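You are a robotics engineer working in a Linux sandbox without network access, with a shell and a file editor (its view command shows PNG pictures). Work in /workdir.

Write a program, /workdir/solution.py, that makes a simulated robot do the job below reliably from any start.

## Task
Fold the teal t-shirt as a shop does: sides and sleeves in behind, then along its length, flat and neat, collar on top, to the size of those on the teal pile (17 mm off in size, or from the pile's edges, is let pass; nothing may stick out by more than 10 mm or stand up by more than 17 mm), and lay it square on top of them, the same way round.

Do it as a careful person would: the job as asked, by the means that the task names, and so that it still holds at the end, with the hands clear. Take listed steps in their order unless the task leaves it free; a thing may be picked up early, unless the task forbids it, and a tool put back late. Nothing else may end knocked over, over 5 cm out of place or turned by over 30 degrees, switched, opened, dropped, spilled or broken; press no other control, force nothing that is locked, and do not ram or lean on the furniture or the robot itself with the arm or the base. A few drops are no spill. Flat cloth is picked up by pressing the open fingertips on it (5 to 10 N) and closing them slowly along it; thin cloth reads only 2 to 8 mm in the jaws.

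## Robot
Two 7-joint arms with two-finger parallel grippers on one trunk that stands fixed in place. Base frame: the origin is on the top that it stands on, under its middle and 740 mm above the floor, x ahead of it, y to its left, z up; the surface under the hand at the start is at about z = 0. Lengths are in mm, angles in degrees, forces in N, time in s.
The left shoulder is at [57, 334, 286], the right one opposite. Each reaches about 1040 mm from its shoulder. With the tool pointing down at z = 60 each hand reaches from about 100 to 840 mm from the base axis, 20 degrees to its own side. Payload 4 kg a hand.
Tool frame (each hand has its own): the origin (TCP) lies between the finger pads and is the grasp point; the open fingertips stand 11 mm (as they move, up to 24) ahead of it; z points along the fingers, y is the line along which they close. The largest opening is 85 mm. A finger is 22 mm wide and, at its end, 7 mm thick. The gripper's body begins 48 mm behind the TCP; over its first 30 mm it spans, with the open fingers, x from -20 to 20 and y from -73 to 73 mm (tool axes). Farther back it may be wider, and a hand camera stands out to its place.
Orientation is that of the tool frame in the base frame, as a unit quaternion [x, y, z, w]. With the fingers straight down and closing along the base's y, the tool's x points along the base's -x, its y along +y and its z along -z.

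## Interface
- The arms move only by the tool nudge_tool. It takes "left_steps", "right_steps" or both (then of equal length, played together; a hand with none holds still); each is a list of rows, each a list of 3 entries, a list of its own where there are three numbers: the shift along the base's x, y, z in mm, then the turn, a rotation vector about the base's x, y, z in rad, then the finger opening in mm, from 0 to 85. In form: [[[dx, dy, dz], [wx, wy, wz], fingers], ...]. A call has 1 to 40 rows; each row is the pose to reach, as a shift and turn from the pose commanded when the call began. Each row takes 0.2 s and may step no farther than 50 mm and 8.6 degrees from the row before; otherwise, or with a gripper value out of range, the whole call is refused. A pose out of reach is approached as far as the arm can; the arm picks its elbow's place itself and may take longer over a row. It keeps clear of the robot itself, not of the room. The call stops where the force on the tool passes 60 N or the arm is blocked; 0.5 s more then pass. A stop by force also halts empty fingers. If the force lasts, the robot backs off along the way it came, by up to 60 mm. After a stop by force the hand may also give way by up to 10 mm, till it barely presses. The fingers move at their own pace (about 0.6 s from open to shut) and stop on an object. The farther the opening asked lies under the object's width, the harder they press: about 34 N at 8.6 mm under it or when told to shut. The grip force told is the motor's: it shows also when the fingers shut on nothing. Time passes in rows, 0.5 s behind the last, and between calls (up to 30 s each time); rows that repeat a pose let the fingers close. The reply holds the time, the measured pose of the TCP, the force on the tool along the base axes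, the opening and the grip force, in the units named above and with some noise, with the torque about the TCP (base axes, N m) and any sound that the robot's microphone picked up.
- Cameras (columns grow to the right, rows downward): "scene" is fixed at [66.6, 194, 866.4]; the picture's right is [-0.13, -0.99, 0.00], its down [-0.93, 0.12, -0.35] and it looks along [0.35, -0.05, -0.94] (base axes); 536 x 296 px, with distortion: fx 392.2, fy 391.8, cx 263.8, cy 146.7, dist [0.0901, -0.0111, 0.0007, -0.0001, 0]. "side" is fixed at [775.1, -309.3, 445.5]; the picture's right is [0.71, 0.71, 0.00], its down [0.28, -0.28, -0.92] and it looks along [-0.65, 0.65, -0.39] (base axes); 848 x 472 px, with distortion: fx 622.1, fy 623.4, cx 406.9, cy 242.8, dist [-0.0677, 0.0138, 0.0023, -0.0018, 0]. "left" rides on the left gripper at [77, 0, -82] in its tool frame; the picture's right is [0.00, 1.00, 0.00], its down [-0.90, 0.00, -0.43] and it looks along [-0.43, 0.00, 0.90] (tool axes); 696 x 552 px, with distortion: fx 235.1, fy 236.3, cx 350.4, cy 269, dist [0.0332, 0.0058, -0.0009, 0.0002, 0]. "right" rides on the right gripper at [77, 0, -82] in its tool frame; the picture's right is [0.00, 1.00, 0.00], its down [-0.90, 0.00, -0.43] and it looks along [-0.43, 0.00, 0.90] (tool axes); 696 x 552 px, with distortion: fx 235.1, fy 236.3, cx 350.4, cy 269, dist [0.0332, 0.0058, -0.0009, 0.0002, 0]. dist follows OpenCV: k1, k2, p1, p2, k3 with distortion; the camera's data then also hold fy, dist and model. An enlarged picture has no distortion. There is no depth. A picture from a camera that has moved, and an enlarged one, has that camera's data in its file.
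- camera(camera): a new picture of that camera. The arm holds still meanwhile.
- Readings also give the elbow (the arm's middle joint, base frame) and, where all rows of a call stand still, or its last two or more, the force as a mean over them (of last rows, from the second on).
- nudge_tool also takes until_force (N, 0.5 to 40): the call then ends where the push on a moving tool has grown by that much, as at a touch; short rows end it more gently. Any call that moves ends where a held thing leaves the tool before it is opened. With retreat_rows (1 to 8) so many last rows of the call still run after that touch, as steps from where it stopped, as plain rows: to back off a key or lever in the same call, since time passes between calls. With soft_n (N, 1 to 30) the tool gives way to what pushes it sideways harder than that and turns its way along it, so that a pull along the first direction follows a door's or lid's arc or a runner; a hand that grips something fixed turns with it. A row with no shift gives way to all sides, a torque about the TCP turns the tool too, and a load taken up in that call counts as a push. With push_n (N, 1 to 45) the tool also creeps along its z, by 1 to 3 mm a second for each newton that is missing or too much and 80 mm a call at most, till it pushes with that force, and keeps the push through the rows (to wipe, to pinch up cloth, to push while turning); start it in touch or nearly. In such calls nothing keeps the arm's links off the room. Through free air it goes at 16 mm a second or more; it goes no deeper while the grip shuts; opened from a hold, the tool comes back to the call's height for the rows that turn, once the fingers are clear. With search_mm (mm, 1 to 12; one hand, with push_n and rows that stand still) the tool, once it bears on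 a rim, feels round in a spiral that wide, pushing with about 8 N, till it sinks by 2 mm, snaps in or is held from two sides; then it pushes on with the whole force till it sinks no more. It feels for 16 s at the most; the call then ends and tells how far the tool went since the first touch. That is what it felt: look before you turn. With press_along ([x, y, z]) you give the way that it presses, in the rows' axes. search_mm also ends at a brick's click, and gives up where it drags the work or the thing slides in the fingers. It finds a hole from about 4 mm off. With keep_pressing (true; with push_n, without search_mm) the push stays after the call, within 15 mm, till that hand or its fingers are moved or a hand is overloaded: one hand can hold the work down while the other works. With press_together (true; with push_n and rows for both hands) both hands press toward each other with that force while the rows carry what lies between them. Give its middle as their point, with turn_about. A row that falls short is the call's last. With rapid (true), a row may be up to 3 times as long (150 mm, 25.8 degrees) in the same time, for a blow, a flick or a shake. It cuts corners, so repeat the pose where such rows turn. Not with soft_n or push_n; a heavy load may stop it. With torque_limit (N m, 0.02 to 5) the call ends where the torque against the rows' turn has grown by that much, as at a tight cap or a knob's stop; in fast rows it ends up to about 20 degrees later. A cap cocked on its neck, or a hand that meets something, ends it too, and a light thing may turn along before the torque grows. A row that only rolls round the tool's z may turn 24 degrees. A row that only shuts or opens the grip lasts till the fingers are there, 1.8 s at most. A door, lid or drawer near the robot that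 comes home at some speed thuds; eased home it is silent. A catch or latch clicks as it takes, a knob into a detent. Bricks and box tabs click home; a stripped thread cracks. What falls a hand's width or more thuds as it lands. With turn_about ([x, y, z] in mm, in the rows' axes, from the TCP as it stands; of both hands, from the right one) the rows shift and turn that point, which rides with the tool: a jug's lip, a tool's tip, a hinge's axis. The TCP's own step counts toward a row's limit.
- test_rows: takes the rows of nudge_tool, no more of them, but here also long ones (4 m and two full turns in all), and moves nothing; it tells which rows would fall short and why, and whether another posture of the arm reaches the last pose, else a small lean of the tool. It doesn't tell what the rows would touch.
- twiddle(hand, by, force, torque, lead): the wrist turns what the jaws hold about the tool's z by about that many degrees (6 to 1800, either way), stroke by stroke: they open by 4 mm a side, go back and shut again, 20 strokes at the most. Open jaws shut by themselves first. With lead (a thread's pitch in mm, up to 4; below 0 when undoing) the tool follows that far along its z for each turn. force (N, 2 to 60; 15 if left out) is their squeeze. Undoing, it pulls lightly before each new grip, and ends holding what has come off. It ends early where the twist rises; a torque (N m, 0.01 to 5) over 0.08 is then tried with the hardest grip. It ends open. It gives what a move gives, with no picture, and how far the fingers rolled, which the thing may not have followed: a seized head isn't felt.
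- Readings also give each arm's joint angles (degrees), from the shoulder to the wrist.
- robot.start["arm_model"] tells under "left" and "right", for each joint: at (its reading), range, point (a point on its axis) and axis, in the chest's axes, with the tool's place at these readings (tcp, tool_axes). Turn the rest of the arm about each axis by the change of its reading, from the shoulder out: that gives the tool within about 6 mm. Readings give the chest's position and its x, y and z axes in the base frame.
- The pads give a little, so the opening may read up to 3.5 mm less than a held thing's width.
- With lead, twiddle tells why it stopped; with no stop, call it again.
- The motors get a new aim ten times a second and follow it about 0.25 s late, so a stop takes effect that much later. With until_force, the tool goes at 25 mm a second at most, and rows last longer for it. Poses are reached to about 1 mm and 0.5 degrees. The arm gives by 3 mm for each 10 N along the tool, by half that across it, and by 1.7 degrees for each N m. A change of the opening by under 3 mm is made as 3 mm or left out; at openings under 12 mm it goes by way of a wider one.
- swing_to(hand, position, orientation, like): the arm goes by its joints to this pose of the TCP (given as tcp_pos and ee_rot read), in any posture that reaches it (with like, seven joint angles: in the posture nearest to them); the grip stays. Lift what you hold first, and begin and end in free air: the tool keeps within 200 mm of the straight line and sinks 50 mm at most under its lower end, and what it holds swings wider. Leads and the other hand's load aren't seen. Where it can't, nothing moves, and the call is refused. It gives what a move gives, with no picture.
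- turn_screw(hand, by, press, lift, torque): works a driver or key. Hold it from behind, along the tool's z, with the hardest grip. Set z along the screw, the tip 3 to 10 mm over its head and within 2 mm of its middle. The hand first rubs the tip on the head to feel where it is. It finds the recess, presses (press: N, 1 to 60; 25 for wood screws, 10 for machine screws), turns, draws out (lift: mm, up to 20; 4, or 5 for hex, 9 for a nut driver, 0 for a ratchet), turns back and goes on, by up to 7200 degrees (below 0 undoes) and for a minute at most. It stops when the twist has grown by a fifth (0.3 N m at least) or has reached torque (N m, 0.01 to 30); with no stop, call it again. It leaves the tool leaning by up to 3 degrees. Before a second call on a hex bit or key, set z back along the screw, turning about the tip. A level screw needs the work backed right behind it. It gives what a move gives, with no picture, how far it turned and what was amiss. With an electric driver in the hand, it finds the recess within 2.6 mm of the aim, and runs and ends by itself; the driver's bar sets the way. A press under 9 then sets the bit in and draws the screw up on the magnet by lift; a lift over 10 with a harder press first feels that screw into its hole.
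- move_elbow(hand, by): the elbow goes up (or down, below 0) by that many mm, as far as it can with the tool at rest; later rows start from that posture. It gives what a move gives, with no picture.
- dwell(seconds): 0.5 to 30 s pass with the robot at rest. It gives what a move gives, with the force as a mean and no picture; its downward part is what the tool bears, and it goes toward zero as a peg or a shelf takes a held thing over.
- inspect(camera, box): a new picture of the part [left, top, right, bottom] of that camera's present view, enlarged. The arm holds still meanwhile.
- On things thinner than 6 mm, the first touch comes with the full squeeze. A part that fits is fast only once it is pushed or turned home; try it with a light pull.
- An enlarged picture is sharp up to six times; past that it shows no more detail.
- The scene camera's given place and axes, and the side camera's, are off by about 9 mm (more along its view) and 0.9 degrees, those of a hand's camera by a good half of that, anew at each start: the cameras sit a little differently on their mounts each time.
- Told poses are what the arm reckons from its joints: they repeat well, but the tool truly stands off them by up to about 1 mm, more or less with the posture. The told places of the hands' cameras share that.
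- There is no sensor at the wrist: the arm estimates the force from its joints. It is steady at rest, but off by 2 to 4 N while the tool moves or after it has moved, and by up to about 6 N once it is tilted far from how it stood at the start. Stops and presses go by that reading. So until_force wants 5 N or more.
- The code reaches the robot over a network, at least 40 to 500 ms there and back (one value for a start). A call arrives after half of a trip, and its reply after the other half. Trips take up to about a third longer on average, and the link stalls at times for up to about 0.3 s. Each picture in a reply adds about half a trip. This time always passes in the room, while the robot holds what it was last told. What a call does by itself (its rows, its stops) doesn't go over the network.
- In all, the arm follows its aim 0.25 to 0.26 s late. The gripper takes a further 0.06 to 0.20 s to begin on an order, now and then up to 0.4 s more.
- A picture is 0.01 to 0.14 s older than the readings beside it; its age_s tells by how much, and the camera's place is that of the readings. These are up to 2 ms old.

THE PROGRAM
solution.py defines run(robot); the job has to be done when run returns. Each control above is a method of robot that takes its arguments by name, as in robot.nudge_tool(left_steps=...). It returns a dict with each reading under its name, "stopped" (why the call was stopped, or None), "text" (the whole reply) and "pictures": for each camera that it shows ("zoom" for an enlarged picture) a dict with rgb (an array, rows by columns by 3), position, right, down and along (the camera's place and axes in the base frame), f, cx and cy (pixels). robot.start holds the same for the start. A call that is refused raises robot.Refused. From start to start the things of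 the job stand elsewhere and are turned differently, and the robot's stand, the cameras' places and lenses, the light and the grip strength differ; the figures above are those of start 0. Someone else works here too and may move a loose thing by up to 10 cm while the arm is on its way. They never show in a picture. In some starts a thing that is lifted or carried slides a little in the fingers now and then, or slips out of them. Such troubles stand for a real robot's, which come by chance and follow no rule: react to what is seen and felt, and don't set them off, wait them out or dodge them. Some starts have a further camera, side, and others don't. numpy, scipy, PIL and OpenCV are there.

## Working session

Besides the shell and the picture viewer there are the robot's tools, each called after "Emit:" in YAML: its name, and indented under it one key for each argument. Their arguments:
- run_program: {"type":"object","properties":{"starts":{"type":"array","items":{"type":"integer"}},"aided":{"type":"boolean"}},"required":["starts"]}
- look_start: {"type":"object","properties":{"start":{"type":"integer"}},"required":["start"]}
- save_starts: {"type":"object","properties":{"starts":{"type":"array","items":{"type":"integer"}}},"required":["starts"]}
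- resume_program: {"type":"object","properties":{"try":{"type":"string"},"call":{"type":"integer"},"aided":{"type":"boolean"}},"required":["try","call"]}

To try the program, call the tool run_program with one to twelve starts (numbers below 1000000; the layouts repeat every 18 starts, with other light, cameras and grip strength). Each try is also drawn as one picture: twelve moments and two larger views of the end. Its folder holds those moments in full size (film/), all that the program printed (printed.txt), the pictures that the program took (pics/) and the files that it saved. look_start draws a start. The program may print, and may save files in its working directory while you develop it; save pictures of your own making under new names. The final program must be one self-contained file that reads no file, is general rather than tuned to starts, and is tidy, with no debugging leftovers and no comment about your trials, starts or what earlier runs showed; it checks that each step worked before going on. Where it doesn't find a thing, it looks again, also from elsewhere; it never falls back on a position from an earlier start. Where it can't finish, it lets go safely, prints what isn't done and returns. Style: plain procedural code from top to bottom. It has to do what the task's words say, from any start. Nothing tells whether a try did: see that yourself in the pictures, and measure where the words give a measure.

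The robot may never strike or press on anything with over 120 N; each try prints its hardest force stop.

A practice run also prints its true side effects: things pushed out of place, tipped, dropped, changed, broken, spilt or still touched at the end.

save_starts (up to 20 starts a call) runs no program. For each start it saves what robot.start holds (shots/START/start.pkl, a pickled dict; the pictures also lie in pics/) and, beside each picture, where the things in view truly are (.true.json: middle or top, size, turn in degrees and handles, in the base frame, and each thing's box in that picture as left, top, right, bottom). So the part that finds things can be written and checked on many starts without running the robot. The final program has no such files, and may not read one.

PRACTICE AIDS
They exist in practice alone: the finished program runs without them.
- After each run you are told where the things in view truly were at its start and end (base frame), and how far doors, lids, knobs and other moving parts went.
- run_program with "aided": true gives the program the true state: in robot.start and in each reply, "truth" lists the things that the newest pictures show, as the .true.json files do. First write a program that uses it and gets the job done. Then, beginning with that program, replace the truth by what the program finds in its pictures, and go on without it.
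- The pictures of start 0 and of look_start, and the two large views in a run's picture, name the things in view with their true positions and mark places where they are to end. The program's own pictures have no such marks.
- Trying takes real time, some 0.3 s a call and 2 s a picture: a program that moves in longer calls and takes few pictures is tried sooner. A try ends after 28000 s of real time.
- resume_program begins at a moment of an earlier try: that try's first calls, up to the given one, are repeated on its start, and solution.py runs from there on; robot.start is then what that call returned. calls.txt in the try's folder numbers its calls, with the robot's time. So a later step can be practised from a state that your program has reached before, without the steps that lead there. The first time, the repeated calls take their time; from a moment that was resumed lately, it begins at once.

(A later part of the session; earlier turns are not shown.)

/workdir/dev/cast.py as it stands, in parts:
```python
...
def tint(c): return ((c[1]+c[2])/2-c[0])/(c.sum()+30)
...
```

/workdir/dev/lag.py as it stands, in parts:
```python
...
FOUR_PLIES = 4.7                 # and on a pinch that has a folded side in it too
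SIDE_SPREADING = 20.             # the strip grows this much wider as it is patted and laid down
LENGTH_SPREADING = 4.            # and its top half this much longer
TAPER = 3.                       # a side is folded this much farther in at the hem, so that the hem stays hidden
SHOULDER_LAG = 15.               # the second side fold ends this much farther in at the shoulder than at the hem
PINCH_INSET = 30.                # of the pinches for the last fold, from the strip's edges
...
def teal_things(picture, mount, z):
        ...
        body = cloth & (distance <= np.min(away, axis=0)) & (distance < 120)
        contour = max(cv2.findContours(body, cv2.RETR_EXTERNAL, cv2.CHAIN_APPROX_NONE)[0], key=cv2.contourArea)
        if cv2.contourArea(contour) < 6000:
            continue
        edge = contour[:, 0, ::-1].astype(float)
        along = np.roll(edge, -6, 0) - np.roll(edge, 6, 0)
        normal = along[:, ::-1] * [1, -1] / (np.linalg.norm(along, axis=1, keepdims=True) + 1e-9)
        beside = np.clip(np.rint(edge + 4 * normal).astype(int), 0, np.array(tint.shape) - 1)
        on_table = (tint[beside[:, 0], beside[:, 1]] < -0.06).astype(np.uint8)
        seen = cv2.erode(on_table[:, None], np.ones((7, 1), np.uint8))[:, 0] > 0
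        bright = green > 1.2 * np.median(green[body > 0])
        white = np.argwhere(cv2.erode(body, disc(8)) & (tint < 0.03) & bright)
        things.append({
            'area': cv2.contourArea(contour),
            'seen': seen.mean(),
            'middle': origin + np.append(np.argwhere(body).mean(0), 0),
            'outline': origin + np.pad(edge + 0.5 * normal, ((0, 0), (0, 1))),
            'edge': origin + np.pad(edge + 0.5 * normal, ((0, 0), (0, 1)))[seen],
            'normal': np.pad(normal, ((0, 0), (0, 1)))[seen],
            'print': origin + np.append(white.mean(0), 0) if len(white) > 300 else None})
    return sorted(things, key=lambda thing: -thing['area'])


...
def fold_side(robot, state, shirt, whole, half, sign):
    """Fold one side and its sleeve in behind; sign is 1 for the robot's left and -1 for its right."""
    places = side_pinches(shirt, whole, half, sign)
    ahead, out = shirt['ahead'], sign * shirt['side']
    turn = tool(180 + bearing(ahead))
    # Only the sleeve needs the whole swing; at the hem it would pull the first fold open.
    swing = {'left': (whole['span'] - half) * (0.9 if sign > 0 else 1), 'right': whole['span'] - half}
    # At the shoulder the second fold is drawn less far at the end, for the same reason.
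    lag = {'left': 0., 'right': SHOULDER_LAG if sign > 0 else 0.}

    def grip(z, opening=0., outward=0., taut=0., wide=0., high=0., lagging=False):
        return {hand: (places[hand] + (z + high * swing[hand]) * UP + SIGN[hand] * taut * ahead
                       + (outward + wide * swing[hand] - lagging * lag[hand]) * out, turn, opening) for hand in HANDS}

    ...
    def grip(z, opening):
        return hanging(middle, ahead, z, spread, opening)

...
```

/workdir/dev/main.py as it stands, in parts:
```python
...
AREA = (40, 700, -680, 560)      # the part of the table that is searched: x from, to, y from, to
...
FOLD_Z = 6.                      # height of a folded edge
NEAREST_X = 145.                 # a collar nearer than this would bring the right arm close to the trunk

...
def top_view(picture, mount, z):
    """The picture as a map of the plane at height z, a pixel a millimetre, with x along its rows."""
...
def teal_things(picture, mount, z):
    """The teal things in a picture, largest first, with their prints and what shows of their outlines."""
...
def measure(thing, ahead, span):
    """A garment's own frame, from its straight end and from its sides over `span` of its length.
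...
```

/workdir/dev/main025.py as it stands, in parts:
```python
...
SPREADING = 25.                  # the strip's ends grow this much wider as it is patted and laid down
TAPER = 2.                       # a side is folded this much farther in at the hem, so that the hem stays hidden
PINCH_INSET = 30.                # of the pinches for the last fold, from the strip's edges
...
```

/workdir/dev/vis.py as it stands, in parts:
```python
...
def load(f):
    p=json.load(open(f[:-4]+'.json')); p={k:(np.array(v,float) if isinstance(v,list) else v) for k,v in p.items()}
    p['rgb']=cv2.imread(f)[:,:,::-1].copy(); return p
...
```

Emit:
run_program:
  starts: [252006,252008,252010,252011,252012,252013,252015,252016,10820,10822]
  aided: true

```text
start 252006: the program ran to its end; ended at 153 s after 55 calls; force stops 0; side effects: none; picture: runs/058_start252006/film.png
truly, at the start (base frame, mm): teal t-shirt middle [320.0, 54.0, 2.0], its own corners (two of the hem, then the upper outer ends) [[568.0, -87.0, 2.0], [533.0, 244.0, 2.0], [179.0, 293.0, 3.0], [235.0, -208.0, 2.0]], the middle of its top edge [118.0, 33.0, 2.0], 100% lying open; folded teal t-shirt middle [312.0, -365.0, 31.0], turned 117.0 degrees; folded teal t-shirt middle [300.0, -360.0, 10.0], turned 114.0 degrees
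truly, at the end (base frame, mm): teal t-shirt middle [377.0, 47.0, 8.0], its own corners (two of the hem, then the upper outer ends) [[596.0, 97.0, 2.0], [602.0, 77.0, 6.0], [265.0, -37.0, 12.0], [271.0, 59.0, 13.0]], the middle of its top edge [183.0, 19.0, 2.0], 45% lying open; folded teal t-shirt middle [312.0, -365.0, 31.0], turned 117.0 degrees; folded teal t-shirt middle [300.0, -360.0, 10.0], turned 114.0 degrees
first r 89 l 186 w [244, 244, 246, 320, 286] L 439 top 16.0 [[-3, -5, 2], [3, 162, 2], [-341, 249, 6], [-338, 68, 1]]
second r 84 l 79 w [139, 142, 153, 159, 163] L 442 top 28.0 [[-10, 16, 2], [-7, -5, 6], [-357, -67, 12], [-337, 27, 13]]

start 252008: the program ran to its end; ended at 136 s after 55 calls; force stops 0; side effects: none; picture: runs/058_start252008/film.png
truly, at the start (base frame, mm): teal t-shirt middle [342.0, 27.0, 2.0], its own corners (two of the hem, then the upper outer ends) [[579.0, -131.0, 2.0], [567.0, 201.0, 2.0], [218.0, 275.0, 3.0], [234.0, -226.0, 4.0]], the middle of its top edge [139.0, 19.0, 2.0], 100% lying open; folded teal t-shirt middle [312.0, -354.0, 31.0], turned 76.0 degrees; folded teal t-shirt middle [304.0, -342.0, 10.0], turned 74.0 degrees
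truly, at the end (base frame, mm): teal t-shirt middle [372.0, 15.0, 7.0], its own corners (two of the hem, then the upper outer ends) [[598.0, 31.0, 2.0], [595.0, 35.0, 1.0], [258.0, -63.0, 9.0], [251.0, 81.0, 1.0]], the middle of its top edge [177.0, -5.0, 2.0], 47% lying open; folded teal t-shirt middle [312.0, -354.0, 31.0], turned 76.0 degrees; folded teal t-shirt middle [304.0, -342.0, 10.0], turned 74.0 degrees
first r 82 l 192 w [243, 243, 246, 319, 278] L 435 top 16.0 [[-4, 0, 2], [2, 165, 2], [-344, 252, 3], [-342, 75, 1]]
second r 79 l 87 w [156, 159, 162, 163, 166] L 440 top 23.0 [[-6, 3, 2], [-8, 7, 1], [-352, -66, 9], [-348, 78, 1]]

start 252010: the program ran to its end; ended at 136 s after 55 calls; force stops 0; side effects: none; picture: runs/058_start252010/film.png
truly, at the start (base frame, mm): teal t-shirt middle [301.0, 79.0, 2.0], its own corners (two of the hem, then the upper outer ends) [[515.0, -109.0, 2.0], [547.0, 223.0, 2.0], [211.0, 342.0, 3.0], [162.0, -161.0, 3.0]], the middle of its top edge [99.0, 99.0, 2.0], 100% lying open; folded teal t-shirt middle [317.0, -398.0, 31.0], turned 102.0 degrees; folded teal t-shirt middle [303.0, -398.0, 10.0], turned 99.0 degrees
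truly, at the end (base frame, mm): teal t-shirt middle [373.0, 22.0, 7.0], its own corners (two of the hem, then the upper outer ends) [[601.0, 9.0, 2.0], [601.0, 15.0, 1.0], [250.0, -40.0, 8.0], [259.0, 104.0, 1.0]], the middle of its top edge [175.0, 31.0, 2.0], 48% lying open; folded teal t-shirt middle [317.0, -398.0, 31.0], turned 102.0 degrees; folded teal t-shirt middle [303.0, -398.0, 10.0], turned 99.0 degrees
first r 90 l 185 w [248, 246, 248, 327, 288] L 441 top 17.0 [[-5, -7, 2], [-1, 159, 13], [-337, 248, 10], [-348, 72, 2]]
second r 87 l 88 w [159, 160, 164, 166, 174] L 447 top 21.0 [[-6, 2, 2], [-7, 8, 1], [-354, -66, 8], [-353, 78, 1]]

start 252011: the program ran to its end; ended at 113 s after 49 calls; force stops 0; side effects: none; picture: runs/058_start252011/film.png
truly, at the start (base frame, mm): teal t-shirt middle [370.0, 96.0, 2.0], its own corners (two of the hem, then the upper outer ends) [[611.0, -57.0, 2.0], [592.0, 276.0, 2.0], [241.0, 342.0, 3.0], [270.0, -162.0, 3.0]], the middle of its top edge [167.0, 85.0, 2.0], 100% lying open; folded teal t-shirt middle [342.0, -350.0, 31.0], turned 94.0 degrees; folded teal t-shirt middle [328.0, -345.0, 10.0], turned 91.0 degrees
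truly, at the end (base frame, mm): teal t-shirt middle [375.0, 50.0, 7.0], its own corners (two of the hem, then the upper outer ends) [[602.0, 68.0, 2.0], [599.0, 71.0, 1.0], [262.0, -30.0, 11.0], [253.0, 112.0, 1.0]], the middle of its top edge [179.0, 30.0, 2.0], 48% lying open; folded teal t-shirt middle [342.0, -350.0, 31.0], turned 94.0 degrees; folded teal t-shirt middle [328.0, -345.0, 10.0], turned 91.0 degrees
first r 88 l 192 w [245, 248, 248, 325, 292] L 439 top 16.0 [[-8, -2, 2], [-1, 164, 2], [-345, 251, 6], [-344, 66, 1]]
second r 85 l 87 w [158, 160, 165, 166, 172] L 444 top 21.0 [[-7, 2, 2], [-10, 6, 1], [-354, -67, 11], [-351, 75, 1]]

start 252012: the program ran to its end; ended at 114 s after 49 calls; force stops 0; side effects: none; picture: runs/058_start252012/film.png
truly, at the start (base frame, mm): teal t-shirt middle [355.0, 99.0, 2.0], its own corners (two of the hem, then the upper outer ends) [[605.0, -38.0, 2.0], [565.0, 292.0, 2.0], [212.0, 336.0, 2.0], [272.0, -165.0, 3.0]], the middle of its top edge [154.0, 75.0, 2.0], 100% lying open; folded teal t-shirt middle [339.0, -390.0, 31.0], turned 92.0 degrees; folded teal t-shirt middle [328.0, -383.0, 10.0], turned 89.0 degrees
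truly, at the end (base frame, mm): teal t-shirt middle [358.0, 59.0, 7.0], its own corners (two of the hem, then the upper outer ends) [[587.0, 85.0, 2.0], [580.0, 96.0, 1.0], [247.0, -25.0, 8.0], [234.0, 114.0, 1.0]], the middle of its top edge [163.0, 27.0, 2.0], 47% lying open; folded teal t-shirt middle [339.0, -390.0, 31.0], turned 92.0 degrees; folded teal t-shirt middle [328.0, -383.0, 10.0], turned 89.0 degrees
first r 90 l 187 w [246, 250, 250, 326, 286] L 438 top 18.0 [[-6, -3, 2], [1, 163, 9], [-339, 248, 9], [-345, 67, 1]]
second r 85 l 85 w [156, 158, 161, 164, 169] L 444 top 25.0 [[-3, -6, 2], [-8, 6, 1], [-356, -64, 8], [-348, 75, 1]]

start 252013: the program ran to its end; ended at 114 s after 49 calls; force stops 0; side effects: none; picture: runs/058_start252013/film.png
truly, at the start (base frame, mm): teal t-shirt middle [361.0, 96.0, 2.0], its own corners (two of the hem, then the upper outer ends) [[607.0, -47.0, 2.0], [575.0, 284.0, 2.0], [223.0, 337.0, 3.0], [271.0, -166.0, 3.0]], the middle of its top edge [159.0, 77.0, 2.0], 100% lying open; folded teal t-shirt middle [328.0, -420.0, 31.0], turned 91.0 degrees; folded teal t-shirt middle [317.0, -412.0, 10.0], turned 89.0 degrees
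truly, at the end (base frame, mm): teal t-shirt middle [368.0, 56.0, 7.0], its own corners (two of the hem, then the upper outer ends) [[599.0, 82.0, 2.0], [590.0, 90.0, 1.0], [258.0, -30.0, 8.0], [243.0, 114.0, 2.0]], the middle of its top edge [174.0, 23.0, 2.0], 47% lying open; folded teal t-shirt middle [328.0, -420.0, 31.0], turned 91.0 degrees; folded teal t-shirt middle [317.0, -412.0, 10.0], turned 89.0 degrees
first r 87 l 187 w [244, 246, 248, 323, 285] L 439 top 21.0 [[0, -10, 2], [3, 162, 2], [-341, 250, 6], [-342, 71, 1]]
second r 83 l 85 w [157, 158, 161, 164, 168] L 440 top 23.0 [[0, -9, 2], [-7, 0, 1], [-354, -66, 8], [-346, 79, 2]]

start 252015: the program crashed; ended at 128 s after 53 calls; force stops 0; side effects: none; picture: runs/058_start252015/film.png
truly, at the start (base frame, mm): teal t-shirt middle [386.0, 96.0, 2.0], its own corners (two of the hem, then the upper outer ends) [[623.0, -64.0, 2.0], [612.0, 269.0, 2.0], [264.0, 344.0, 3.0], [279.0, -160.0, 3.0]], the middle of its top edge [183.0, 89.0, 2.0], 100% lying open; folded teal t-shirt middle [390.0, -340.0, 31.0], turned 104.0 degrees; folded teal t-shirt middle [377.0, -341.0, 10.0], turned 101.0 degrees
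truly, at the end (base frame, mm): teal t-shirt middle [397.0, 46.0, 7.0], its own corners (two of the hem, then the upper outer ends) [[623.0, 61.0, 2.0], [621.0, 63.0, 1.0], [279.0, -28.0, 8.0], [276.0, 111.0, 3.0]], the middle of its top edge [200.0, 30.0, 2.0], 47% lying open; folded teal t-shirt middle [390.0, -340.0, 31.0], turned 104.0 degrees; folded teal t-shirt middle [377.0, -341.0, 10.0], turned 101.0 degrees
first r 90 l 190 w [247, 247, 249, 322, 294] L 441 top 16.0 [[-4, -2, 2], [2, 166, 2], [-343, 251, 8], [-348, 73, 1]]
Traceback (most recent call last):
  File "solution.py", line 767, in run
    _run(_Proxy(robot))
    ~~~~^^^^^^^^^^^^^^^
  File "solution.py", line 786, in _run
    strip = fold_side_until_in(robot, state, shirt, whole, half, 1); _sh('second',robot,strip)
  File "solution.py", line 532, in fold_side_until_in
    shirt = find_shirt(robot, state, FOLD_Z, 0.5 if sign < 0 else 0.85)
  File "solution.py", line 739, in g
    out = f(*a, **k); _log('##', name, show(out, *a)); return out
  File "solution.py", line 394, in find_shirt
    raise RuntimeError('the shirt was not found lying face up')
RuntimeError: the shirt was not found lying face up

start 252016: the program ran to its end; ended at 117 s after 49 calls; force stops 0; side effects: none; picture: runs/058_start252016/film.png
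truly, at the start (base frame, mm): teal t-shirt middle [381.0, 65.0, 2.0], its own corners (two of the hem, then the upper outer ends) [[619.0, -92.0, 2.0], [606.0, 240.0, 2.0], [256.0, 312.0, 3.0], [276.0, -192.0, 3.0]], the middle of its top edge [178.0, 57.0, 2.0], 100% lying open; folded teal t-shirt middle [337.0, -411.0, 31.0], turned 95.0 degrees; folded teal t-shirt middle [323.0, -407.0, 10.0], turned 92.0 degrees
truly, at the end (base frame, mm): teal t-shirt middle [383.0, 46.0, 7.0], its own corners (two of the hem, then the upper outer ends) [[610.0, 61.0, 2.0], [608.0, 64.0, 1.0], [269.0, -31.0, 7.0], [264.0, 112.0, 1.0]], the middle of its top edge [186.0, 29.0, 2.0], 47% lying open; folded teal t-shirt middle [337.0, -411.0, 31.0], turned 95.0 degrees; folded teal t-shirt middle [323.0, -407.0, 10.0], turned 92.0 degrees
first r 89 l 186 w [242, 244, 246, 324, 286] L 439 top 17.0 [[-8, -1, 2], [1, 162, 2], [-342, 251, 6], [-345, 69, 1]]
second r 85 l 85 w [155, 159, 163, 164, 169] L 443 top 21.0 [[-7, 4, 2], [-9, 7, 1], [-353, -64, 7], [-348, 79, 1]]

start 10820: the program ran to its end; ended at 145 s after 55 calls; force stops 0; side effects: none; picture: runs/058_start10820/film.png
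truly, at the start (base frame, mm): teal t-shirt middle [339.0, 79.0, 2.0], its own corners (two of the hem, then the upper outer ends) [[542.0, -121.0, 2.0], [593.0, 208.0, 2.0], [265.0, 346.0, 3.0], [187.0, -153.0, 3.0]], the middle of its top edge [138.0, 110.0, 2.0], 100% lying open; folded teal t-shirt middle [336.0, -401.0, 31.0], turned 86.0 degrees; folded teal t-shirt middle [326.0, -388.0, 10.0], turned 84.0 degrees
truly, at the end (base frame, mm): teal t-shirt middle [370.0, 24.0, 8.0], its own corners (two of the hem, then the upper outer ends) [[597.0, -8.0, 2.0], [593.0, 2.0, 1.0], [241.0, -28.0, 13.0], [271.0, 54.0, 13.0]], the middle of its top edge [175.0, 45.0, 2.0], 47% lying open; folded teal t-shirt middle [336.0, -401.0, 31.0], turned 86.0 degrees; folded teal t-shirt middle [326.0, -388.0, 10.0], turned 84.0 degrees
first r 85 l 190 w [246, 247, 248, 319, 285] L 438 top 15.0 [[-3, -1, 2], [1, 166, 2], [-345, 253, 4], [-341, 77, 1]]
second r 86 l 81 w [157, 158, 163, 165, 167] L 443 top 30.0 [[-3, -10, 2], [-8, 0, 1], [-355, -66, 13], [-333, 19, 13]]

start 10822: the program ran to its end; ended at 127 s after 55 calls; force stops 0; side effects: none; picture: runs/058_start10822/film.png
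truly, at the start (base frame, mm): teal t-shirt middle [322.0, 60.0, 2.0], its own corners (two of the hem, then the upper outer ends) [[537.0, -128.0, 2.0], [568.0, 204.0, 2.0], [231.0, 322.0, 3.0], [184.0, -181.0, 3.0]], the middle of its top edge [120.0, 79.0, 2.0], 100% lying open; folded teal t-shirt middle [313.0, -357.0, 31.0], turned 65.0 degrees; folded teal t-shirt middle [308.0, -351.0, 10.0], turned 62.0 degrees
truly, at the end (base frame, mm): teal t-shirt middle [369.0, 21.0, 8.0], its own corners (two of the hem, then the upper outer ends) [[596.0, 4.0, 2.0], [595.0, 17.0, 2.0], [246.0, -29.0, 12.0], [269.0, 22.0, 16.0]], the middle of its top edge [175.0, 35.0, 2.0], 48% lying open; folded teal t-shirt middle [313.0, -357.0, 31.0], turned 65.0 degrees; folded teal t-shirt middle [308.0, -351.0, 10.0], turned 62.0 degrees
first r 85 l 193 w [245, 246, 247, 321, 285] L 436 top 16.0 [[-4, -1, 2], [4, 165, 3], [-343, 252, 4], [-342, 78, 1]]
second r 84 l 82 w [163, 162, 164, 165, 167] L 438 top 27.0 [[-4, -11, 2], [-5, 2, 2], [-352, -59, 12], [-331, -7, 16]]
```

```bash
cd /workdir && cp dev/main.py solution.py; for d in runs/052_start*; do echo $d $(grep -h find_shirt $d/log.txt | tail -2 | sed 's/.*print//' | cut -c1-110 | tr '\n' ' '); done; ls runs/058_start252015/pics | tail -12; cat > /tmp/st.py <<'E'
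import sys,pickle,glob; sys.path.insert(0,'dev')
from vis import load
from main import *
d='runs/058_start252015/'
m=pickle.load(open('runs/057_start252015/state.pkl','rb'))[0]
out=[]
for f in sorted(glob.glob(d+'pics/*_left.png'))[-3:]:
    p=load(f)
    tv=top_view(p,m['left'],6.)
    im=np.clip(tv*1.3,0,255).astype(np.uint8)[:,:,::-1].copy()
    for t in teal_things(p,m['left'],6.):
        print(f,t['area'],t['seen'],t['print'],t['middle'], t['print'] is not None and measure(t,t['middle']-t['print'],.85) is not None)
        for e in t['edge']: cv2.circle(im,(int(e[1]-AREA[2]),int(e[0]-AREA[0])),1,(0,255,0),-1)
    out.append(im[::-1,::-1][:,280:780])
cv2.imwrite('/tmp/a.png',np.hstack(out))
E
python3 /tmp/st.py
```

```text
runs/052_start9002 ', 0.1, ([[-4, -18, 2], [-5, 6, 2], [-351, -68, 8], [-347, 61, 1], [-429, 2, 2]], 24.0)) ', 3.5, ([[-5, -16, 2], [-3, 9, 2], [-349, -67, 5], [-345, 62, 1], [-424, 4, 2]], 17.0))
runs/052_start9003 ', 4.4, ([[-7, -13, 2], [-8, 9, 1], [-356, -58, 5], [-339, 43, 8], [-428, 8, 2]], 23.0)) ', 4.7, ([[-3, -15, 2], [-6, 9, 1], [-352, -55, 5], [-335, 46, 9], [-423, 10, 2]], 22.0))
runs/052_start9004 ', 4.9, ([[-4, -23, 2], [-8, 12, 2], [-353, -63, 7], [-346, 65, 1], [-431, 4, 2]], 22.0)) ', 6.6, ([[-3, -22, 2], [-7, 13, 2], [-351, -60, 6], [-339, 68, 1], [-424, 5, 2]], 18.0))
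runs/052_start9006 ', 2.3, ([[-4, -16, 2], [-8, 6, 1], [-351, -62, 5], [-346, 63, 1], [-429, 2, 2]], 21.0)) ', 3.6, ([[-3, -17, 2], [-6, 6, 1], [-350, -62, 5], [-343, 63, 1], [-424, 5, 2]], 20.0))
runs/052_start9007 ', 1.6, ([[-5, -18, 2], [-8, 10, 2], [-350, -65, 6], [-338, 64, 1], [-430, 0, 2]], 21.0)) ', 4.0, ([[-4, -19, 2], [-7, 11, 1], [-349, -64, 5], [-334, 66, 1], [-425, 2, 2]], 19.0))
runs/052_start9009 ', 2.9, ([[-3, -28, 2], [-7, 13, 1], [-353, -67, 6], [-342, 64, 1], [-429, 0, 2]], 21.0)) ', 6.1, ([[1, -30, 2], [-4, 15, 1], [-349, -64, 5], [-336, 66, 1], [-420, 4, 2]], 19.0))
runs/052_start9010 ', 0.6, ([[-7, -12, 2], [-5, 16, 1], [-351, -63, 7], [-347, 68, 2], [-430, 4, 2]], 21.0)) ', -0.1, ([[-2, -18, 2], [-4, 20, 1], [-346, -63, 5], [-343, 68, 2], [-424, 2, 2]], 18.0))
runs/052_start9013 ', 2.1, ([[-7, -11, 2], [-9, 7, 1], [-357, -64, 7], [-349, 65, 1], [-433, 4, 2]], 20.0)) ', 4.1, ([[-4, -15, 2], [-7, 12, 2], [-353, -61, 5], [-343, 67, 1], [-425, 8, 2]], 19.0))
runs/052_start9014 ', -1.6, ([[-4, -18, 2], [-6, 15, 2], [-350, -66, 6], [-344, 67, 1], [-428, -3, 2]], 23.0)) ', 1.7, ([[-1, -17, 2], [-4, 18, 2], [-347, -62, 5], [-338, 70, 1], [-422, 0, 2]], 18.0))
runs/052_start9015 ', 2.6, ([[-6, -14, 2], [-10, 7, 1], [-353, -55, 5], [-335, 8, 14], [-431, 2, 2]], 27.0)) ', 2.3, ([[-4, -16, 2], [-9, 12, 1], [-348, -53, 5], [-331, 11, 14], [-425, 3, 2]], 23.0))
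runs/052_start9016 ', 2.8, ([[-6, -13, 2], [-10, 4, 1], [-357, -63, 6], [-347, 68, 2], [-430, 2, 2]], 20.0)) ', 5.1, ([[-4, -14, 2], [-9, 6, 1], [-355, -62, 5], [-344, 69, 1], [-425, 6, 2]], 19.0))
runs/052_start9017 ', 0.7, ([[-3, -12, 2], [-6, 12, 1], [-355, -64, 11], [-348, 67, 2], [-430, 2, 2]], 21.0)) ', 4.2, ([[-3, -15, 2], [-5, 20, 1], [-353, -59, 7], [-343, 71, 1], [-424, 5, 2]], 19.0))
050_left.json
050_left.png
053_left.json
053_left.png
054_right.json
054_right.png
065_left.json
065_left.png
068_left.json
068_left.png
070_left.json
070_left.png
runs/058_start252015/pics/065_left.png 69685.0 0.8747841105354058 [336.26867816  35.99233716   6.        ] [409.64999644  44.48724116   6.        ] False
runs/058_start252015/pics/065_left.png 46261.5 1.0 [ 420.81742126 -365.62746063    6.        ] [ 386.36326417 -357.31844294    6.        ] True
runs/058_start252015/pics/068_left.png 69790.0 0.8696027633851469 [336.54113614  36.0675808    6.        ] [409.69644735  44.50046895   6.        ] False
runs/058_start252015/pics/068_left.png 46605.5 1.0 [ 422.36098981 -366.62930616    6.        ] [ 387.32463774 -357.89463157    6.        ] True
runs/058_start252015/pics/070_left.png 70105.5 0.8863049095607235 [335.00195695  38.35665362   6.        ] [409.53490741  45.53592598   6.        ] False
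runs/058_start252015/pics/070_left.png 45158.5 1.0 [ 419.39849624 -360.39398496    6.        ] [ 385.62642719 -354.21781135    6.        ] True
```

View /tmp/a.png

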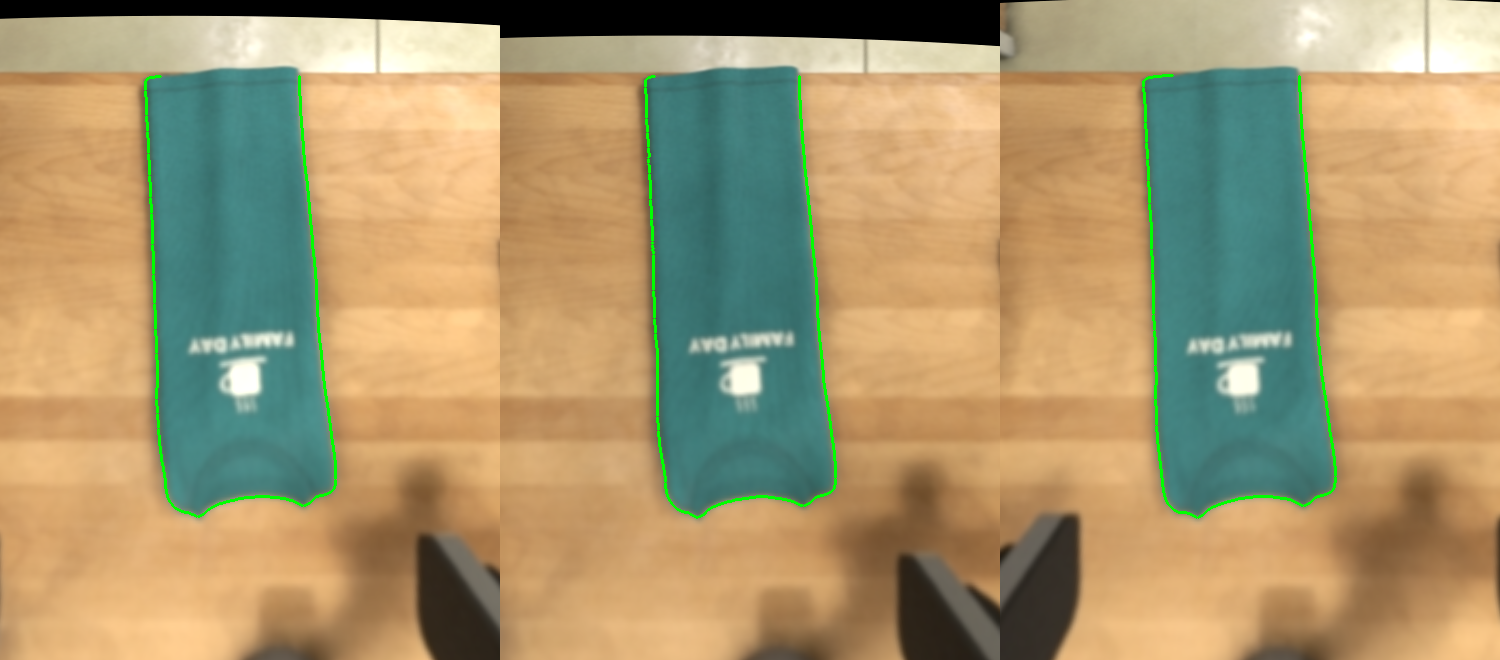

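```bash
cd /workdir && python3 - <<'E'
s=open('dev/lag.py').read()
s=s.replace("SHOULDER_LAG = 15. ","SHOULDER_LAG = 12. ").replace("SIDE_SPREADING = 20. ","SIDE_SPREADING = 15. ").replace("TAPER = 3. ","TAPER = 2. ")
old='''        on_table = (tint[beside[:, 0], beside[:, 1]] < -0.06).astype(np.uint8)
        seen = cv2.erode(on_table[:, None], np.ones((7, 1), np.uint8))[:, 0] > 0
        bright = green > 1.2 * np.median(green[body > 0])
'''
new='''        bright = green > 1.2 * np.median(green[body > 0])
        # An edge counts where the table shows beside it or, at the far end, the floor behind it.
        on_table = tint[beside[:, 0], beside[:, 1]] < -0.06
        on_floor = bright[beside[:, 0], beside[:, 1]] & (edge[:, 0] > edge[:, 0].max() - 30)
        seen = cv2.erode((on_table | on_floor).astype(np.uint8)[:, None], np.ones((7, 1), np.uint8))[:, 0] > 0
'''
assert old in s
s=s.replace(old,new)
old=s[s.index("    # Only the sleeve needs the whole swing"):s.index("    def grip(z, opening=0., outward=0.")]
new='''    # The second fold would pull the first open if the hem swung as far as the sleeve needs to,
    # or if the shoulder were drawn as far at the end as the hem needs to be.
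    swing = {'left': (whole['span'] - half) * (0.9 if sign > 0 else 1), 'right': whole['span'] - half}
    lag = {'left': 0., 'right': SHOULDER_LAG if sign > 0 else 0.}

'''
s=s.replace(old,new)
open('dev/main.py','w').write(s)
E
diff dev/main054.py dev/main.py; awk 'length>120' dev/main.py; python3 /tmp/st.py | grep -v 'True$' ; python3 /tmp/st.py | head -5
set -f; cp /tmp/rep_main.pkl /tmp/rep_old.pkl; S='057_start252015 057_start252016 054_start10821 054_start10810'; OMP_NUM_THREADS=1 OPENBLAS_NUM_THREADS=1 python3 dev/replay.py main054 $S;  OMP_NUM_THREADS=1 OPENBLAS_NUM_THREADS=1 python3 dev/replay.py main $S; python3 - <<'E'
import pickle,numpy as np
A,B=(pickle.load(open('/tmp/rep_%s.pkl'%n,'rb')) for n in ('main054','main'))
np.set_printoptions(precision=2,suppress=True,linewidth=150)
for key in ('find_pile','find_shirt'):
    D=np.array([np.array(v2)-np.array(v1) for (d,L1,_),(d2,L2,_) in zip(A,B) for (n1,v1),(n2,v2) in zip(L1,L2) if n1==n2==key])
    print(key,len(D),'mean',D.mean(0),'max',abs(D).max(0))
E
```

```text
27c27
< SIDE_SPREADING = 20.             # the strip grows this much wider as it is patted and laid down
---
> SIDE_SPREADING = 15.             # the strip grows this much wider as it is patted and laid down
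29c29,30
< TAPER = 3.                       # a side is folded this much farther in at the hem, so that the hem stays hidden
---
> TAPER = 2.                       # a side is folded this much farther in at the hem, so that the hem stays hidden
> SHOULDER_LAG = 12.               # the second side fold ends this much farther in at the shoulder than at the hem
93,94d93
<         on_table = (tint[beside[:, 0], beside[:, 1]] < -0.06).astype(np.uint8)
<         seen = cv2.erode(on_table[:, None], np.ones((7, 1), np.uint8))[:, 0] > 0
95a95,98
>         # An edge counts where the table shows beside it or, at the far end, the floor behind it.
>         on_table = tint[beside[:, 0], beside[:, 1]] < -0.06
>         on_floor = bright[beside[:, 0], beside[:, 1]] & (edge[:, 0] > edge[:, 0].max() - 30)
>         seen = cv2.erode((on_table | on_floor).astype(np.uint8)[:, None], np.ones((7, 1), np.uint8))[:, 0] > 0
489c492,493
<     # Only the sleeve needs the whole swing; at the hem it would pull the first fold open.
---
>     # The second fold would pull the first open if the hem swung as far as the sleeve needs to,
>     # or if the shoulder were drawn as far at the end as the hem needs to be.
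490a495
>     lag = {'left': 0., 'right': SHOULDER_LAG if sign > 0 else 0.}
492,494c497,499
<     def grip(z, opening=0., outward=0., taut=0., wide=0., high=0.):
<         return {hand: (places[hand] + (z + high * swing[hand]) * UP + (outward + wide * swing[hand]) * out
<                        + SIGN[hand] * taut * ahead, turn, opening) for hand in HANDS}
---
>     def grip(z, opening=0., outward=0., taut=0., wide=0., high=0., lagging=False):
>         return {hand: (places[hand] + (z + high * swing[hand]) * UP + SIGN[hand] * taut * ahead
>                        + (outward + wide * swing[hand] - lagging * lag[hand]) * out, turn, opening) for hand in HANDS}
509c514
<         poses += [grip(26, 0, offset + 10 - ridge, 6), grip(18, 0, drag - 8 - ridge, 6), grip(8, 0, drag - ridge, 6)]
---
>         poses += [grip(z, 0, way - ridge, 6, lagging=True) for z, way in ((26, offset + 10), (18, drag - 8), (8, drag))]
runs/058_start252015/pics/065_left.png 69685.0 1.0 [336.26867816  35.99233716   6.        ] [409.64999644  44.48724116   6.        ] True
runs/058_start252015/pics/065_left.png 46261.5 1.0 [ 420.81742126 -365.62746063    6.        ] [ 386.36326417 -357.31844294    6.        ] True
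runs/058_start252015/pics/068_left.png 69790.0 1.0 [336.54113614  36.0675808    6.        ] [409.69644735  44.50046895   6.        ] True
runs/058_start252015/pics/068_left.png 46605.5 1.0 [ 422.36098981 -366.62930616    6.        ] [ 387.32463774 -357.89463157    6.        ] True
runs/058_start252015/pics/070_left.png 70105.5 1.0 [335.00195695  38.35665362   6.        ] [409.53490741  45.53592598   6.        ] True
057_start252015 ['6/0.00', '241/0.00', '237/0.00', '246/0.00', '808/0.00'] The shirt is folded and lies square on the pile.
057_start252016 ['6/0.00', '259/0.00', '251/0.00', '248/0.00', '857/0.00'] The shirt is folded and lies square on the pile.
054_start10821 ['6/0.00', '244/0.00', '239/0.00', '247/0.00', '721/0.00'] The shirt is folded and lies square on the pile.
054_start10810 ['6/0.00', '243/0.00', '238/0.00', '341/0.28', '654/0.00'] The shirt is folded and lies square on the pile.
057_start252015 ['6/0.00', '242/0.01', '234/0.00', '252/0.02', '808/0.00'] The shirt is folded and lies square on the pile.
057_start252016 ['6/0.00', '264/0.01', '248/0.00', '250/0.01', '860/0.00'] The shirt is folded and lies square on the pile.
054_start10821 ['6/0.00', '255/0.04', '236/0.00', '274/0.10', '721/0.00'] The shirt is folded and lies square on the pile.
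054_start10810 ['6/0.00', '239/0.00', '235/0.00', '402/0.39', '654/0.00'] The shirt is folded and lies square on the pile.
find_pile 8 mean [0. 0. 0. 0. 0. 0. 0.] max [0. 0. 0. 0. 0. 0. 0.]
find_shirt 21 mean [0. 0. 0. 0. 0. 0. 0.] max [0. 0. 0. 0. 0. 0. 0.]
```

```bash
cd /workdir && python3 - <<'E'
s=open('dev/main.py').read()
s=s.replace("(edge[:, 0] > edge[:, 0].max() - 30)","(edge[:, 0] + AREA[0] > FAR_X)")
s=s.replace("beside it or, at the far end, the floor behind it.","beside it or, far out, the floor behind it.")
s=s.replace("NEAREST_X = 145. ","FAR_X = 560.                     # beyond this the floor may show right behind the cloth\nNEAREST_X = 145. ")
open('dev/main.py','w').write(s)
E
sed -n 13,35p dev/main.py; python3 /tmp/st.py | head -5; set -f; OMP_NUM_THREADS=1 OPENBLAS_NUM_THREADS=1 python3 dev/replay.py main 057_start252015 054_start10821 054_start10810 040_start7219; cp dev/main.py solution.py; cp dev/main.py dev/main059.py; awk 'length>120' solution.py
```

```text
HANDS = ('left', 'right')
SIGN = {'left': 1, 'right': -1}
UP = np.array([0., 0., 1.])
FINGERTIPS = 24.                 # from the TCP to the shut fingertips
AREA = (40, 700, -680, 560)      # the part of the table that is searched: x from, to, y from, to
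CLOTH_Z = 3.                     # height of a flat shirt's edge
FOLD_Z = 6.                      # height of a folded edge
FAR_X = 560.                     # beyond this the floor may show right behind the cloth
NEAREST_X = 145.                 # a collar nearer than this would bring the right arm close to the trunk

TOLERANCE = 17.                  # in size, and from the pile's edges
SIDE_OPENING = 44.               # wide enough to catch the shirt's front and back
LENGTH_OPENING = 62.             # wide enough to catch the folded sides too
TWO_PLIES = 2.8                  # the least that the jaws read on a pinch of front and back
FOUR_PLIES = 4.7                 # and on a pinch that has a folded side in it too
SIDE_SPREADING = 15.             # the strip grows this much wider as it is patted and laid down
LENGTH_SPREADING = 4.            # and its top half this much longer
TAPER = 2.                       # a side is folded this much farther in at the hem, so that the hem stays hidden
SHOULDER_LAG = 12.               # the second side fold ends this much farther in at the shoulder than at the hem
PINCH_INSET = 30.                # of the pinches for the last fold, from the strip's edges
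PINCH_LEAN = {'left': 30., 'right': 14.}
TUCK = 16.                       # extra outward lean that keeps the hanging sides folded in

runs/058_start252015/pics/065_left.png 69685.0 1.0 [336.26867816  35.99233716   6.        ] [409.64999644  44.48724116   6.        ] True
runs/058_start252015/pics/065_left.png 46261.5 1.0 [ 420.81742126 -365.62746063    6.        ] [ 386.36326417 -357.31844294    6.        ] True
runs/058_start252015/pics/068_left.png 69790.0 1.0 [336.54113614  36.0675808    6.        ] [409.69644735  44.50046895   6.        ] True
runs/058_start252015/pics/068_left.png 46605.5 1.0 [ 422.36098981 -366.62930616    6.        ] [ 387.32463774 -357.89463157    6.        ] True
runs/058_start252015/pics/070_left.png 70105.5 1.0 [335.00195695  38.35665362   6.        ] [409.53490741  45.53592598   6.        ] True
057_start252015 ['6/0.00', '242/0.01', '234/0.00', '246/0.00', '808/0.00'] The shirt is folded and lies square on the pile.
054_start10821 ['6/0.00', '257/0.05', '236/0.00', '247/0.00', '721/0.00'] The shirt is folded and lies square on the pile.
054_start10810 ['6/0.00', '239/0.00', '235/0.00', '341/0.28', '654/0.00'] The shirt is folded and lies square on the pile.
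040_start7219 ['6/0.00', '246/0.03', '253/0.00', '289/0.13', '597/0.00'] The shirt is folded and lies square on the pile.
```

Emit:
run_program:
  starts: [540000,540002,540003,540004,540006,540008,540010,540011,540013,540014,540015,540016]

```text
start 540000: the program ran to its end; ended at 319 s after 105 calls; force stops 0; side effects: none; picture: runs/059_start540000/film.png
truly, at the start (base frame, mm): teal t-shirt middle [371.0, 119.0, 2.0], its own corners (two of the hem, then the upper outer ends) [[597.0, -55.0, 2.0], [608.0, 278.0, 2.0], [264.0, 375.0, 3.0], [248.0, -129.0, 3.0]], the middle of its top edge [168.0, 126.0, 2.0], 100% lying open; folded teal t-shirt middle [419.0, -300.0, 31.0], turned 110.0 degrees; folded teal t-shirt middle [406.0, -299.0, 10.0], turned 107.0 degrees
truly, at the end (base frame, mm): teal t-shirt middle [429.0, -298.0, 53.0], its own corners (two of the hem, then the upper outer ends) [[337.0, -347.0, 49.0], [326.0, -316.0, 51.0], [414.0, -368.0, 55.0], [381.0, -310.0, 48.0]], the middle of its top edge [327.0, -333.0, 53.0], 27% lying open; folded teal t-shirt middle [419.0, -300.0, 31.0], turned 110.0 degrees; folded teal t-shirt middle [406.0, -299.0, 10.0], turned 107.0 degrees
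The shirt is folded and lies square on the pile.

start 540002: the program ran to its end; ended at 309 s after 111 calls; force stops 0; side effects: none; picture: runs/059_start540002/film.png
truly, at the start (base frame, mm): teal t-shirt middle [339.0, 79.0, 2.0], its own corners (two of the hem, then the upper outer ends) [[542.0, -121.0, 2.0], [593.0, 208.0, 2.0], [265.0, 346.0, 3.0], [187.0, -153.0, 3.0]], the middle of its top edge [138.0, 110.0, 2.0], 100% lying open; folded teal t-shirt middle [336.0, -401.0, 31.0], turned 86.0 degrees; folded teal t-shirt middle [326.0, -388.0, 10.0], turned 84.0 degrees
truly, at the end (base frame, mm): teal t-shirt middle [345.0, -401.0, 52.0], its own corners (two of the hem, then the upper outer ends) [[236.0, -414.0, 51.0], [248.0, -367.0, 57.0], [289.0, -456.0, 56.0], [300.0, -348.0, 52.0]], the middle of its top edge [236.0, -393.0, 53.0], 27% lying open; folded teal t-shirt middle [336.0, -401.0, 31.0], turned 86.0 degrees; folded teal t-shirt middle [326.0, -388.0, 10.0], turned 84.0 degrees
The shirt is folded and lies square on the pile.

start 540003: the program ran to its end; ended at 327 s after 105 calls; force stops 0; side effects: none; picture: runs/059_start540003/film.png
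truly, at the start (base frame, mm): teal t-shirt middle [387.0, 34.0, 2.0], its own corners (two of the hem, then the upper outer ends) [[614.0, -139.0, 2.0], [623.0, 194.0, 2.0], [279.0, 289.0, 3.0], [266.0, -215.0, 3.0]], the middle of its top edge [184.0, 39.0, 2.0], 100% lying open; folded teal t-shirt middle [342.0, -345.0, 31.0], turned 117.0 degrees; folded teal t-shirt middle [330.0, -340.0, 10.0], turned 115.0 degrees
truly, at the end (base frame, mm): teal t-shirt middle [357.0, -340.0, 54.0], its own corners (two of the hem, then the upper outer ends) [[271.0, -395.0, 48.0], [262.0, -378.0, 53.0], [335.0, -405.0, 58.0], [311.0, -346.0, 53.0]], the middle of its top edge [260.0, -384.0, 54.0], 27% lying open; folded teal t-shirt middle [342.0, -345.0, 31.0], turned 117.0 degrees; folded teal t-shirt middle [330.0, -340.0, 10.0], turned 115.0 degrees
The shirt is folded and lies square on the pile.

start 540004: the program ran to its end; ended at 322 s after 111 calls; force stops 0; side effects: none; picture: runs/059_start540004/film.png
truly, at the start (base frame, mm): teal t-shirt middle [322.0, 59.0, 2.0], its own corners (two of the hem, then the upper outer ends) [[537.0, -128.0, 2.0], [568.0, 203.0, 2.0], [232.0, 321.0, 3.0], [184.0, -181.0, 3.0]], the middle of its top edge [120.0, 79.0, 2.0], 100% lying open; folded teal t-shirt middle [312.0, -357.0, 31.0], turned 65.0 degrees; folded teal t-shirt middle [308.0, -351.0, 10.0], turned 62.0 degrees
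truly, at the end (base frame, mm): teal t-shirt middle [318.0, -365.0, 52.0], its own corners (two of the hem, then the upper outer ends) [[214.0, -331.0, 53.0], [245.0, -318.0, 53.0], [254.0, -408.0, 55.0], [269.0, -332.0, 52.0]], the middle of its top edge [217.0, -323.0, 55.0], 27% lying open; folded teal t-shirt middle [312.0, -357.0, 31.0], turned 65.0 degrees; folded teal t-shirt middle [308.0, -351.0, 10.0], turned 62.0 degrees
The shirt is folded and lies square on the pile.

start 540006: the program ran to its end; ended at 323 s after 114 calls; force stops 0; side effects: none; picture: runs/059_start540006/film.png
truly, at the start (base frame, mm): teal t-shirt middle [320.0, 54.0, 2.0], its own corners (two of the hem, then the upper outer ends) [[568.0, -87.0, 2.0], [532.0, 244.0, 2.0], [179.0, 293.0, 3.0], [235.0, -208.0, 2.0]], the middle of its top edge [118.0, 33.0, 2.0], 100% lying open; folded teal t-shirt middle [312.0, -365.0, 31.0], turned 117.0 degrees; folded teal t-shirt middle [300.0, -359.0, 10.0], turned 114.0 degrees
truly, at the end (base frame, mm): teal t-shirt middle [317.0, -359.0, 53.0], its own corners (two of the hem, then the upper outer ends) [[227.0, -417.0, 52.0], [220.0, -394.0, 53.0], [294.0, -425.0, 55.0], [272.0, -384.0, 49.0]], the middle of its top edge [221.0, -404.0, 56.0], 27% lying open; folded teal t-shirt middle [313.0, -365.0, 31.0], turned 117.0 degrees; folded teal t-shirt middle [300.0, -359.0, 10.0], turned 114.0 degrees
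The shirt is folded and lies square on the pile.

start 540008: the program ran to its end; ended at 297 s after 111 calls; force stops 0; side effects: none; picture: runs/059_start540008/film.png
truly, at the start (base frame, mm): teal t-shirt middle [342.0, 27.0, 2.0], its own corners (two of the hem, then the upper outer ends) [[579.0, -131.0, 2.0], [567.0, 201.0, 2.0], [218.0, 275.0, 3.0], [234.0, -226.0, 4.0]], the middle of its top edge [139.0, 19.0, 2.0], 100% lying open; folded teal t-shirt middle [312.0, -354.0, 31.0], turned 76.0 degrees; folded teal t-shirt middle [304.0, -342.0, 10.0], turned 74.0 degrees
truly, at the end (base frame, mm): teal t-shirt middle [322.0, -360.0, 53.0], its own corners (two of the hem, then the upper outer ends) [[217.0, -344.0, 49.0], [226.0, -319.0, 54.0], [264.0, -410.0, 58.0], [283.0, -349.0, 46.0]], the middle of its top edge [216.0, -338.0, 58.0], 26% lying open; folded teal t-shirt middle [312.0, -354.0, 31.0], turned 76.0 degrees; folded teal t-shirt middle [304.0, -342.0, 10.0], turned 74.0 degrees
The shirt is folded and lies square on the pile.

start 540010: the program ran to its end; ended at 311 s after 111 calls; force stops 0; side effects: none; picture: runs/059_start540010/film.png
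truly, at the start (base frame, mm): teal t-shirt middle [301.0, 80.0, 2.0], its own corners (two of the hem, then the upper outer ends) [[515.0, -108.0, 2.0], [547.0, 223.0, 2.0], [211.0, 342.0, 3.0], [163.0, -161.0, 3.0]], the middle of its top edge [99.0, 99.0, 2.0], 100% lying open; folded teal t-shirt middle [317.0, -397.0, 31.0], turned 102.0 degrees; folded teal t-shirt middle [303.0, -398.0, 10.0], turned 99.0 degrees
truly, at the end (base frame, mm): teal t-shirt middle [324.0, -398.0, 53.0], its own corners (two of the hem, then the upper outer ends) [[226.0, -422.0, 47.0], [220.0, -397.0, 51.0], [298.0, -464.0, 55.0], [272.0, -404.0, 47.0]], the middle of its top edge [219.0, -423.0, 52.0], 26% lying open; folded teal t-shirt middle [317.0, -397.0, 31.0], turned 102.0 degrees; folded teal t-shirt middle [303.0, -398.0, 10.0], turned 99.0 degrees
The shirt is folded and lies square on the pile.

start 540011: the program ran to its end; ended at 321 s after 105 calls; force stops 0; side effects: none; picture: runs/059_start540011/film.png
truly, at the start (base frame, mm): teal t-shirt middle [370.0, 96.0, 2.0], its own corners (two of the hem, then the upper outer ends) [[611.0, -57.0, 2.0], [592.0, 276.0, 2.0], [241.0, 342.0, 3.0], [270.0, -162.0, 3.0]], the middle of its top edge [167.0, 85.0, 2.0], 100% lying open; folded teal t-shirt middle [342.0, -350.0, 31.0], turned 94.0 degrees; folded teal t-shirt middle [328.0, -345.0, 10.0], turned 91.0 degrees
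truly, at the end (base frame, mm): teal t-shirt middle [352.0, -350.0, 53.0], its own corners (two of the hem, then the upper outer ends) [[251.0, -359.0, 50.0], [250.0, -333.0, 51.0], [316.0, -415.0, 55.0], [299.0, -341.0, 48.0]], the middle of its top edge [244.0, -355.0, 52.0], 26% lying open; folded teal t-shirt middle [342.0, -350.0, 31.0], turned 94.0 degrees; folded teal t-shirt middle [328.0, -345.0, 10.0], turned 91.0 degrees
The shirt is folded and lies square on the pile.

start 540013: the program ran to its end; ended at 318 s after 105 calls; force stops 0; side effects: none; picture: runs/059_start540013/film.png
truly, at the start (base frame, mm): teal t-shirt middle [361.0, 96.0, 2.0], its own corners (two of the hem, then the upper outer ends) [[607.0, -47.0, 2.0], [576.0, 284.0, 2.0], [223.0, 336.0, 3.0], [271.0, -166.0, 3.0]], the middle of its top edge [159.0, 77.0, 2.0], 100% lying open; folded teal t-shirt middle [328.0, -420.0, 31.0], turned 91.0 degrees; folded teal t-shirt middle [317.0, -412.0, 10.0], turned 89.0 degrees
truly, at the end (base frame, mm): teal t-shirt middle [339.0, -424.0, 53.0], its own corners (two of the hem, then the upper outer ends) [[237.0, -456.0, 46.0], [240.0, -405.0, 53.0], [298.0, -489.0, 55.0], [292.0, -419.0, 47.0]], the middle of its top edge [231.0, -427.0, 50.0], 27% lying open; folded teal t-shirt middle [328.0, -420.0, 31.0], turned 91.0 degrees; folded teal t-shirt middle [317.0, -412.0, 10.0], turned 89.0 degrees
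The shirt is folded and lies square on the pile.

start 540014: the program ran to its end; ended at 300 s after 111 calls; force stops 0; side effects: none; picture: runs/059_start540014/film.png
truly, at the start (base frame, mm): teal t-shirt middle [344.0, 73.0, 2.0], its own corners (two of the hem, then the upper outer ends) [[584.0, -81.0, 2.0], [566.0, 251.0, 2.0], [216.0, 318.0, 3.0], [243.0, -186.0, 3.0]], the middle of its top edge [141.0, 62.0, 2.0], 100% lying open; folded teal t-shirt middle [378.0, -401.0, 31.0], turned 122.0 degrees; folded teal t-shirt middle [366.0, -397.0, 10.0], turned 119.0 degrees
truly, at the end (base frame, mm): teal t-shirt middle [390.0, -400.0, 53.0], its own corners (two of the hem, then the upper outer ends) [[320.0, -465.0, 43.0], [293.0, -444.0, 54.0], [393.0, -478.0, 54.0], [341.0, -416.0, 51.0]], the middle of its top edge [304.0, -467.0, 59.0], 26% lying open; folded teal t-shirt middle [378.0, -401.0, 31.0], turned 122.0 degrees; folded teal t-shirt middle [366.0, -397.0, 10.0], turned 119.0 degrees
The shirt is folded and lies square on the pile.

start 540015: the program ran to its end; ended at 292 s after 105 calls; force stops 0; side effects: none; picture: runs/059_start540015/film.png
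truly, at the start (base frame, mm): teal t-shirt middle [386.0, 96.0, 2.0], its own corners (two of the hem, then the upper outer ends) [[623.0, -64.0, 2.0], [612.0, 269.0, 2.0], [264.0, 344.0, 3.0], [279.0, -160.0, 3.0]], the middle of its top edge [183.0, 89.0, 2.0], 100% lying open; folded teal t-shirt middle [390.0, -340.0, 31.0], turned 104.0 degrees; folded teal t-shirt middle [377.0, -341.0, 10.0], turned 101.0 degrees
truly, at the end (base frame, mm): teal t-shirt middle [398.0, -340.0, 53.0], its own corners (two of the hem, then the upper outer ends) [[297.0, -369.0, 52.0], [298.0, -351.0, 49.0], [362.0, -412.0, 58.0], [352.0, -320.0, 51.0]], the middle of its top edge [296.0, -381.0, 56.0], 26% lying open; folded teal t-shirt middle [390.0, -340.0, 31.0], turned 104.0 degrees; folded teal t-shirt middle [377.0, -341.0, 10.0], turned 101.0 degrees
The shirt is folded and lies square on the pile.

start 540016: the program ran to its end; ended at 323 s after 105 calls; force stops 0; side effects: none; picture: runs/059_start540016/film.png
truly, at the start (base frame, mm): teal t-shirt middle [381.0, 65.0, 2.0], its own corners (two of the hem, then the upper outer ends) [[619.0, -92.0, 2.0], [606.0, 240.0, 2.0], [256.0, 312.0, 3.0], [276.0, -192.0, 3.0]], the middle of its top edge [178.0, 57.0, 2.0], 100% lying open; folded teal t-shirt middle [337.0, -411.0, 31.0], turned 95.0 degrees
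truly, at the end (base frame, mm): teal t-shirt middle [346.0, -412.0, 53.0], its own corners (two of the hem, then the upper outer ends) [[236.0, -451.0, 47.0], [250.0, -418.0, 56.0], [305.0, -472.0, 61.0], [302.0, -413.0, 48.0]], the middle of its top edge [236.0, -410.0, 54.0], 25% lying open; folded teal t-shirt middle [337.0, -411.0, 31.0], turned 95.0 degrees; folded teal t-shirt middle [323.0, -407.0, 10.0], turned 92.0 degrees
The shirt is folded and lies square on the pile.
```

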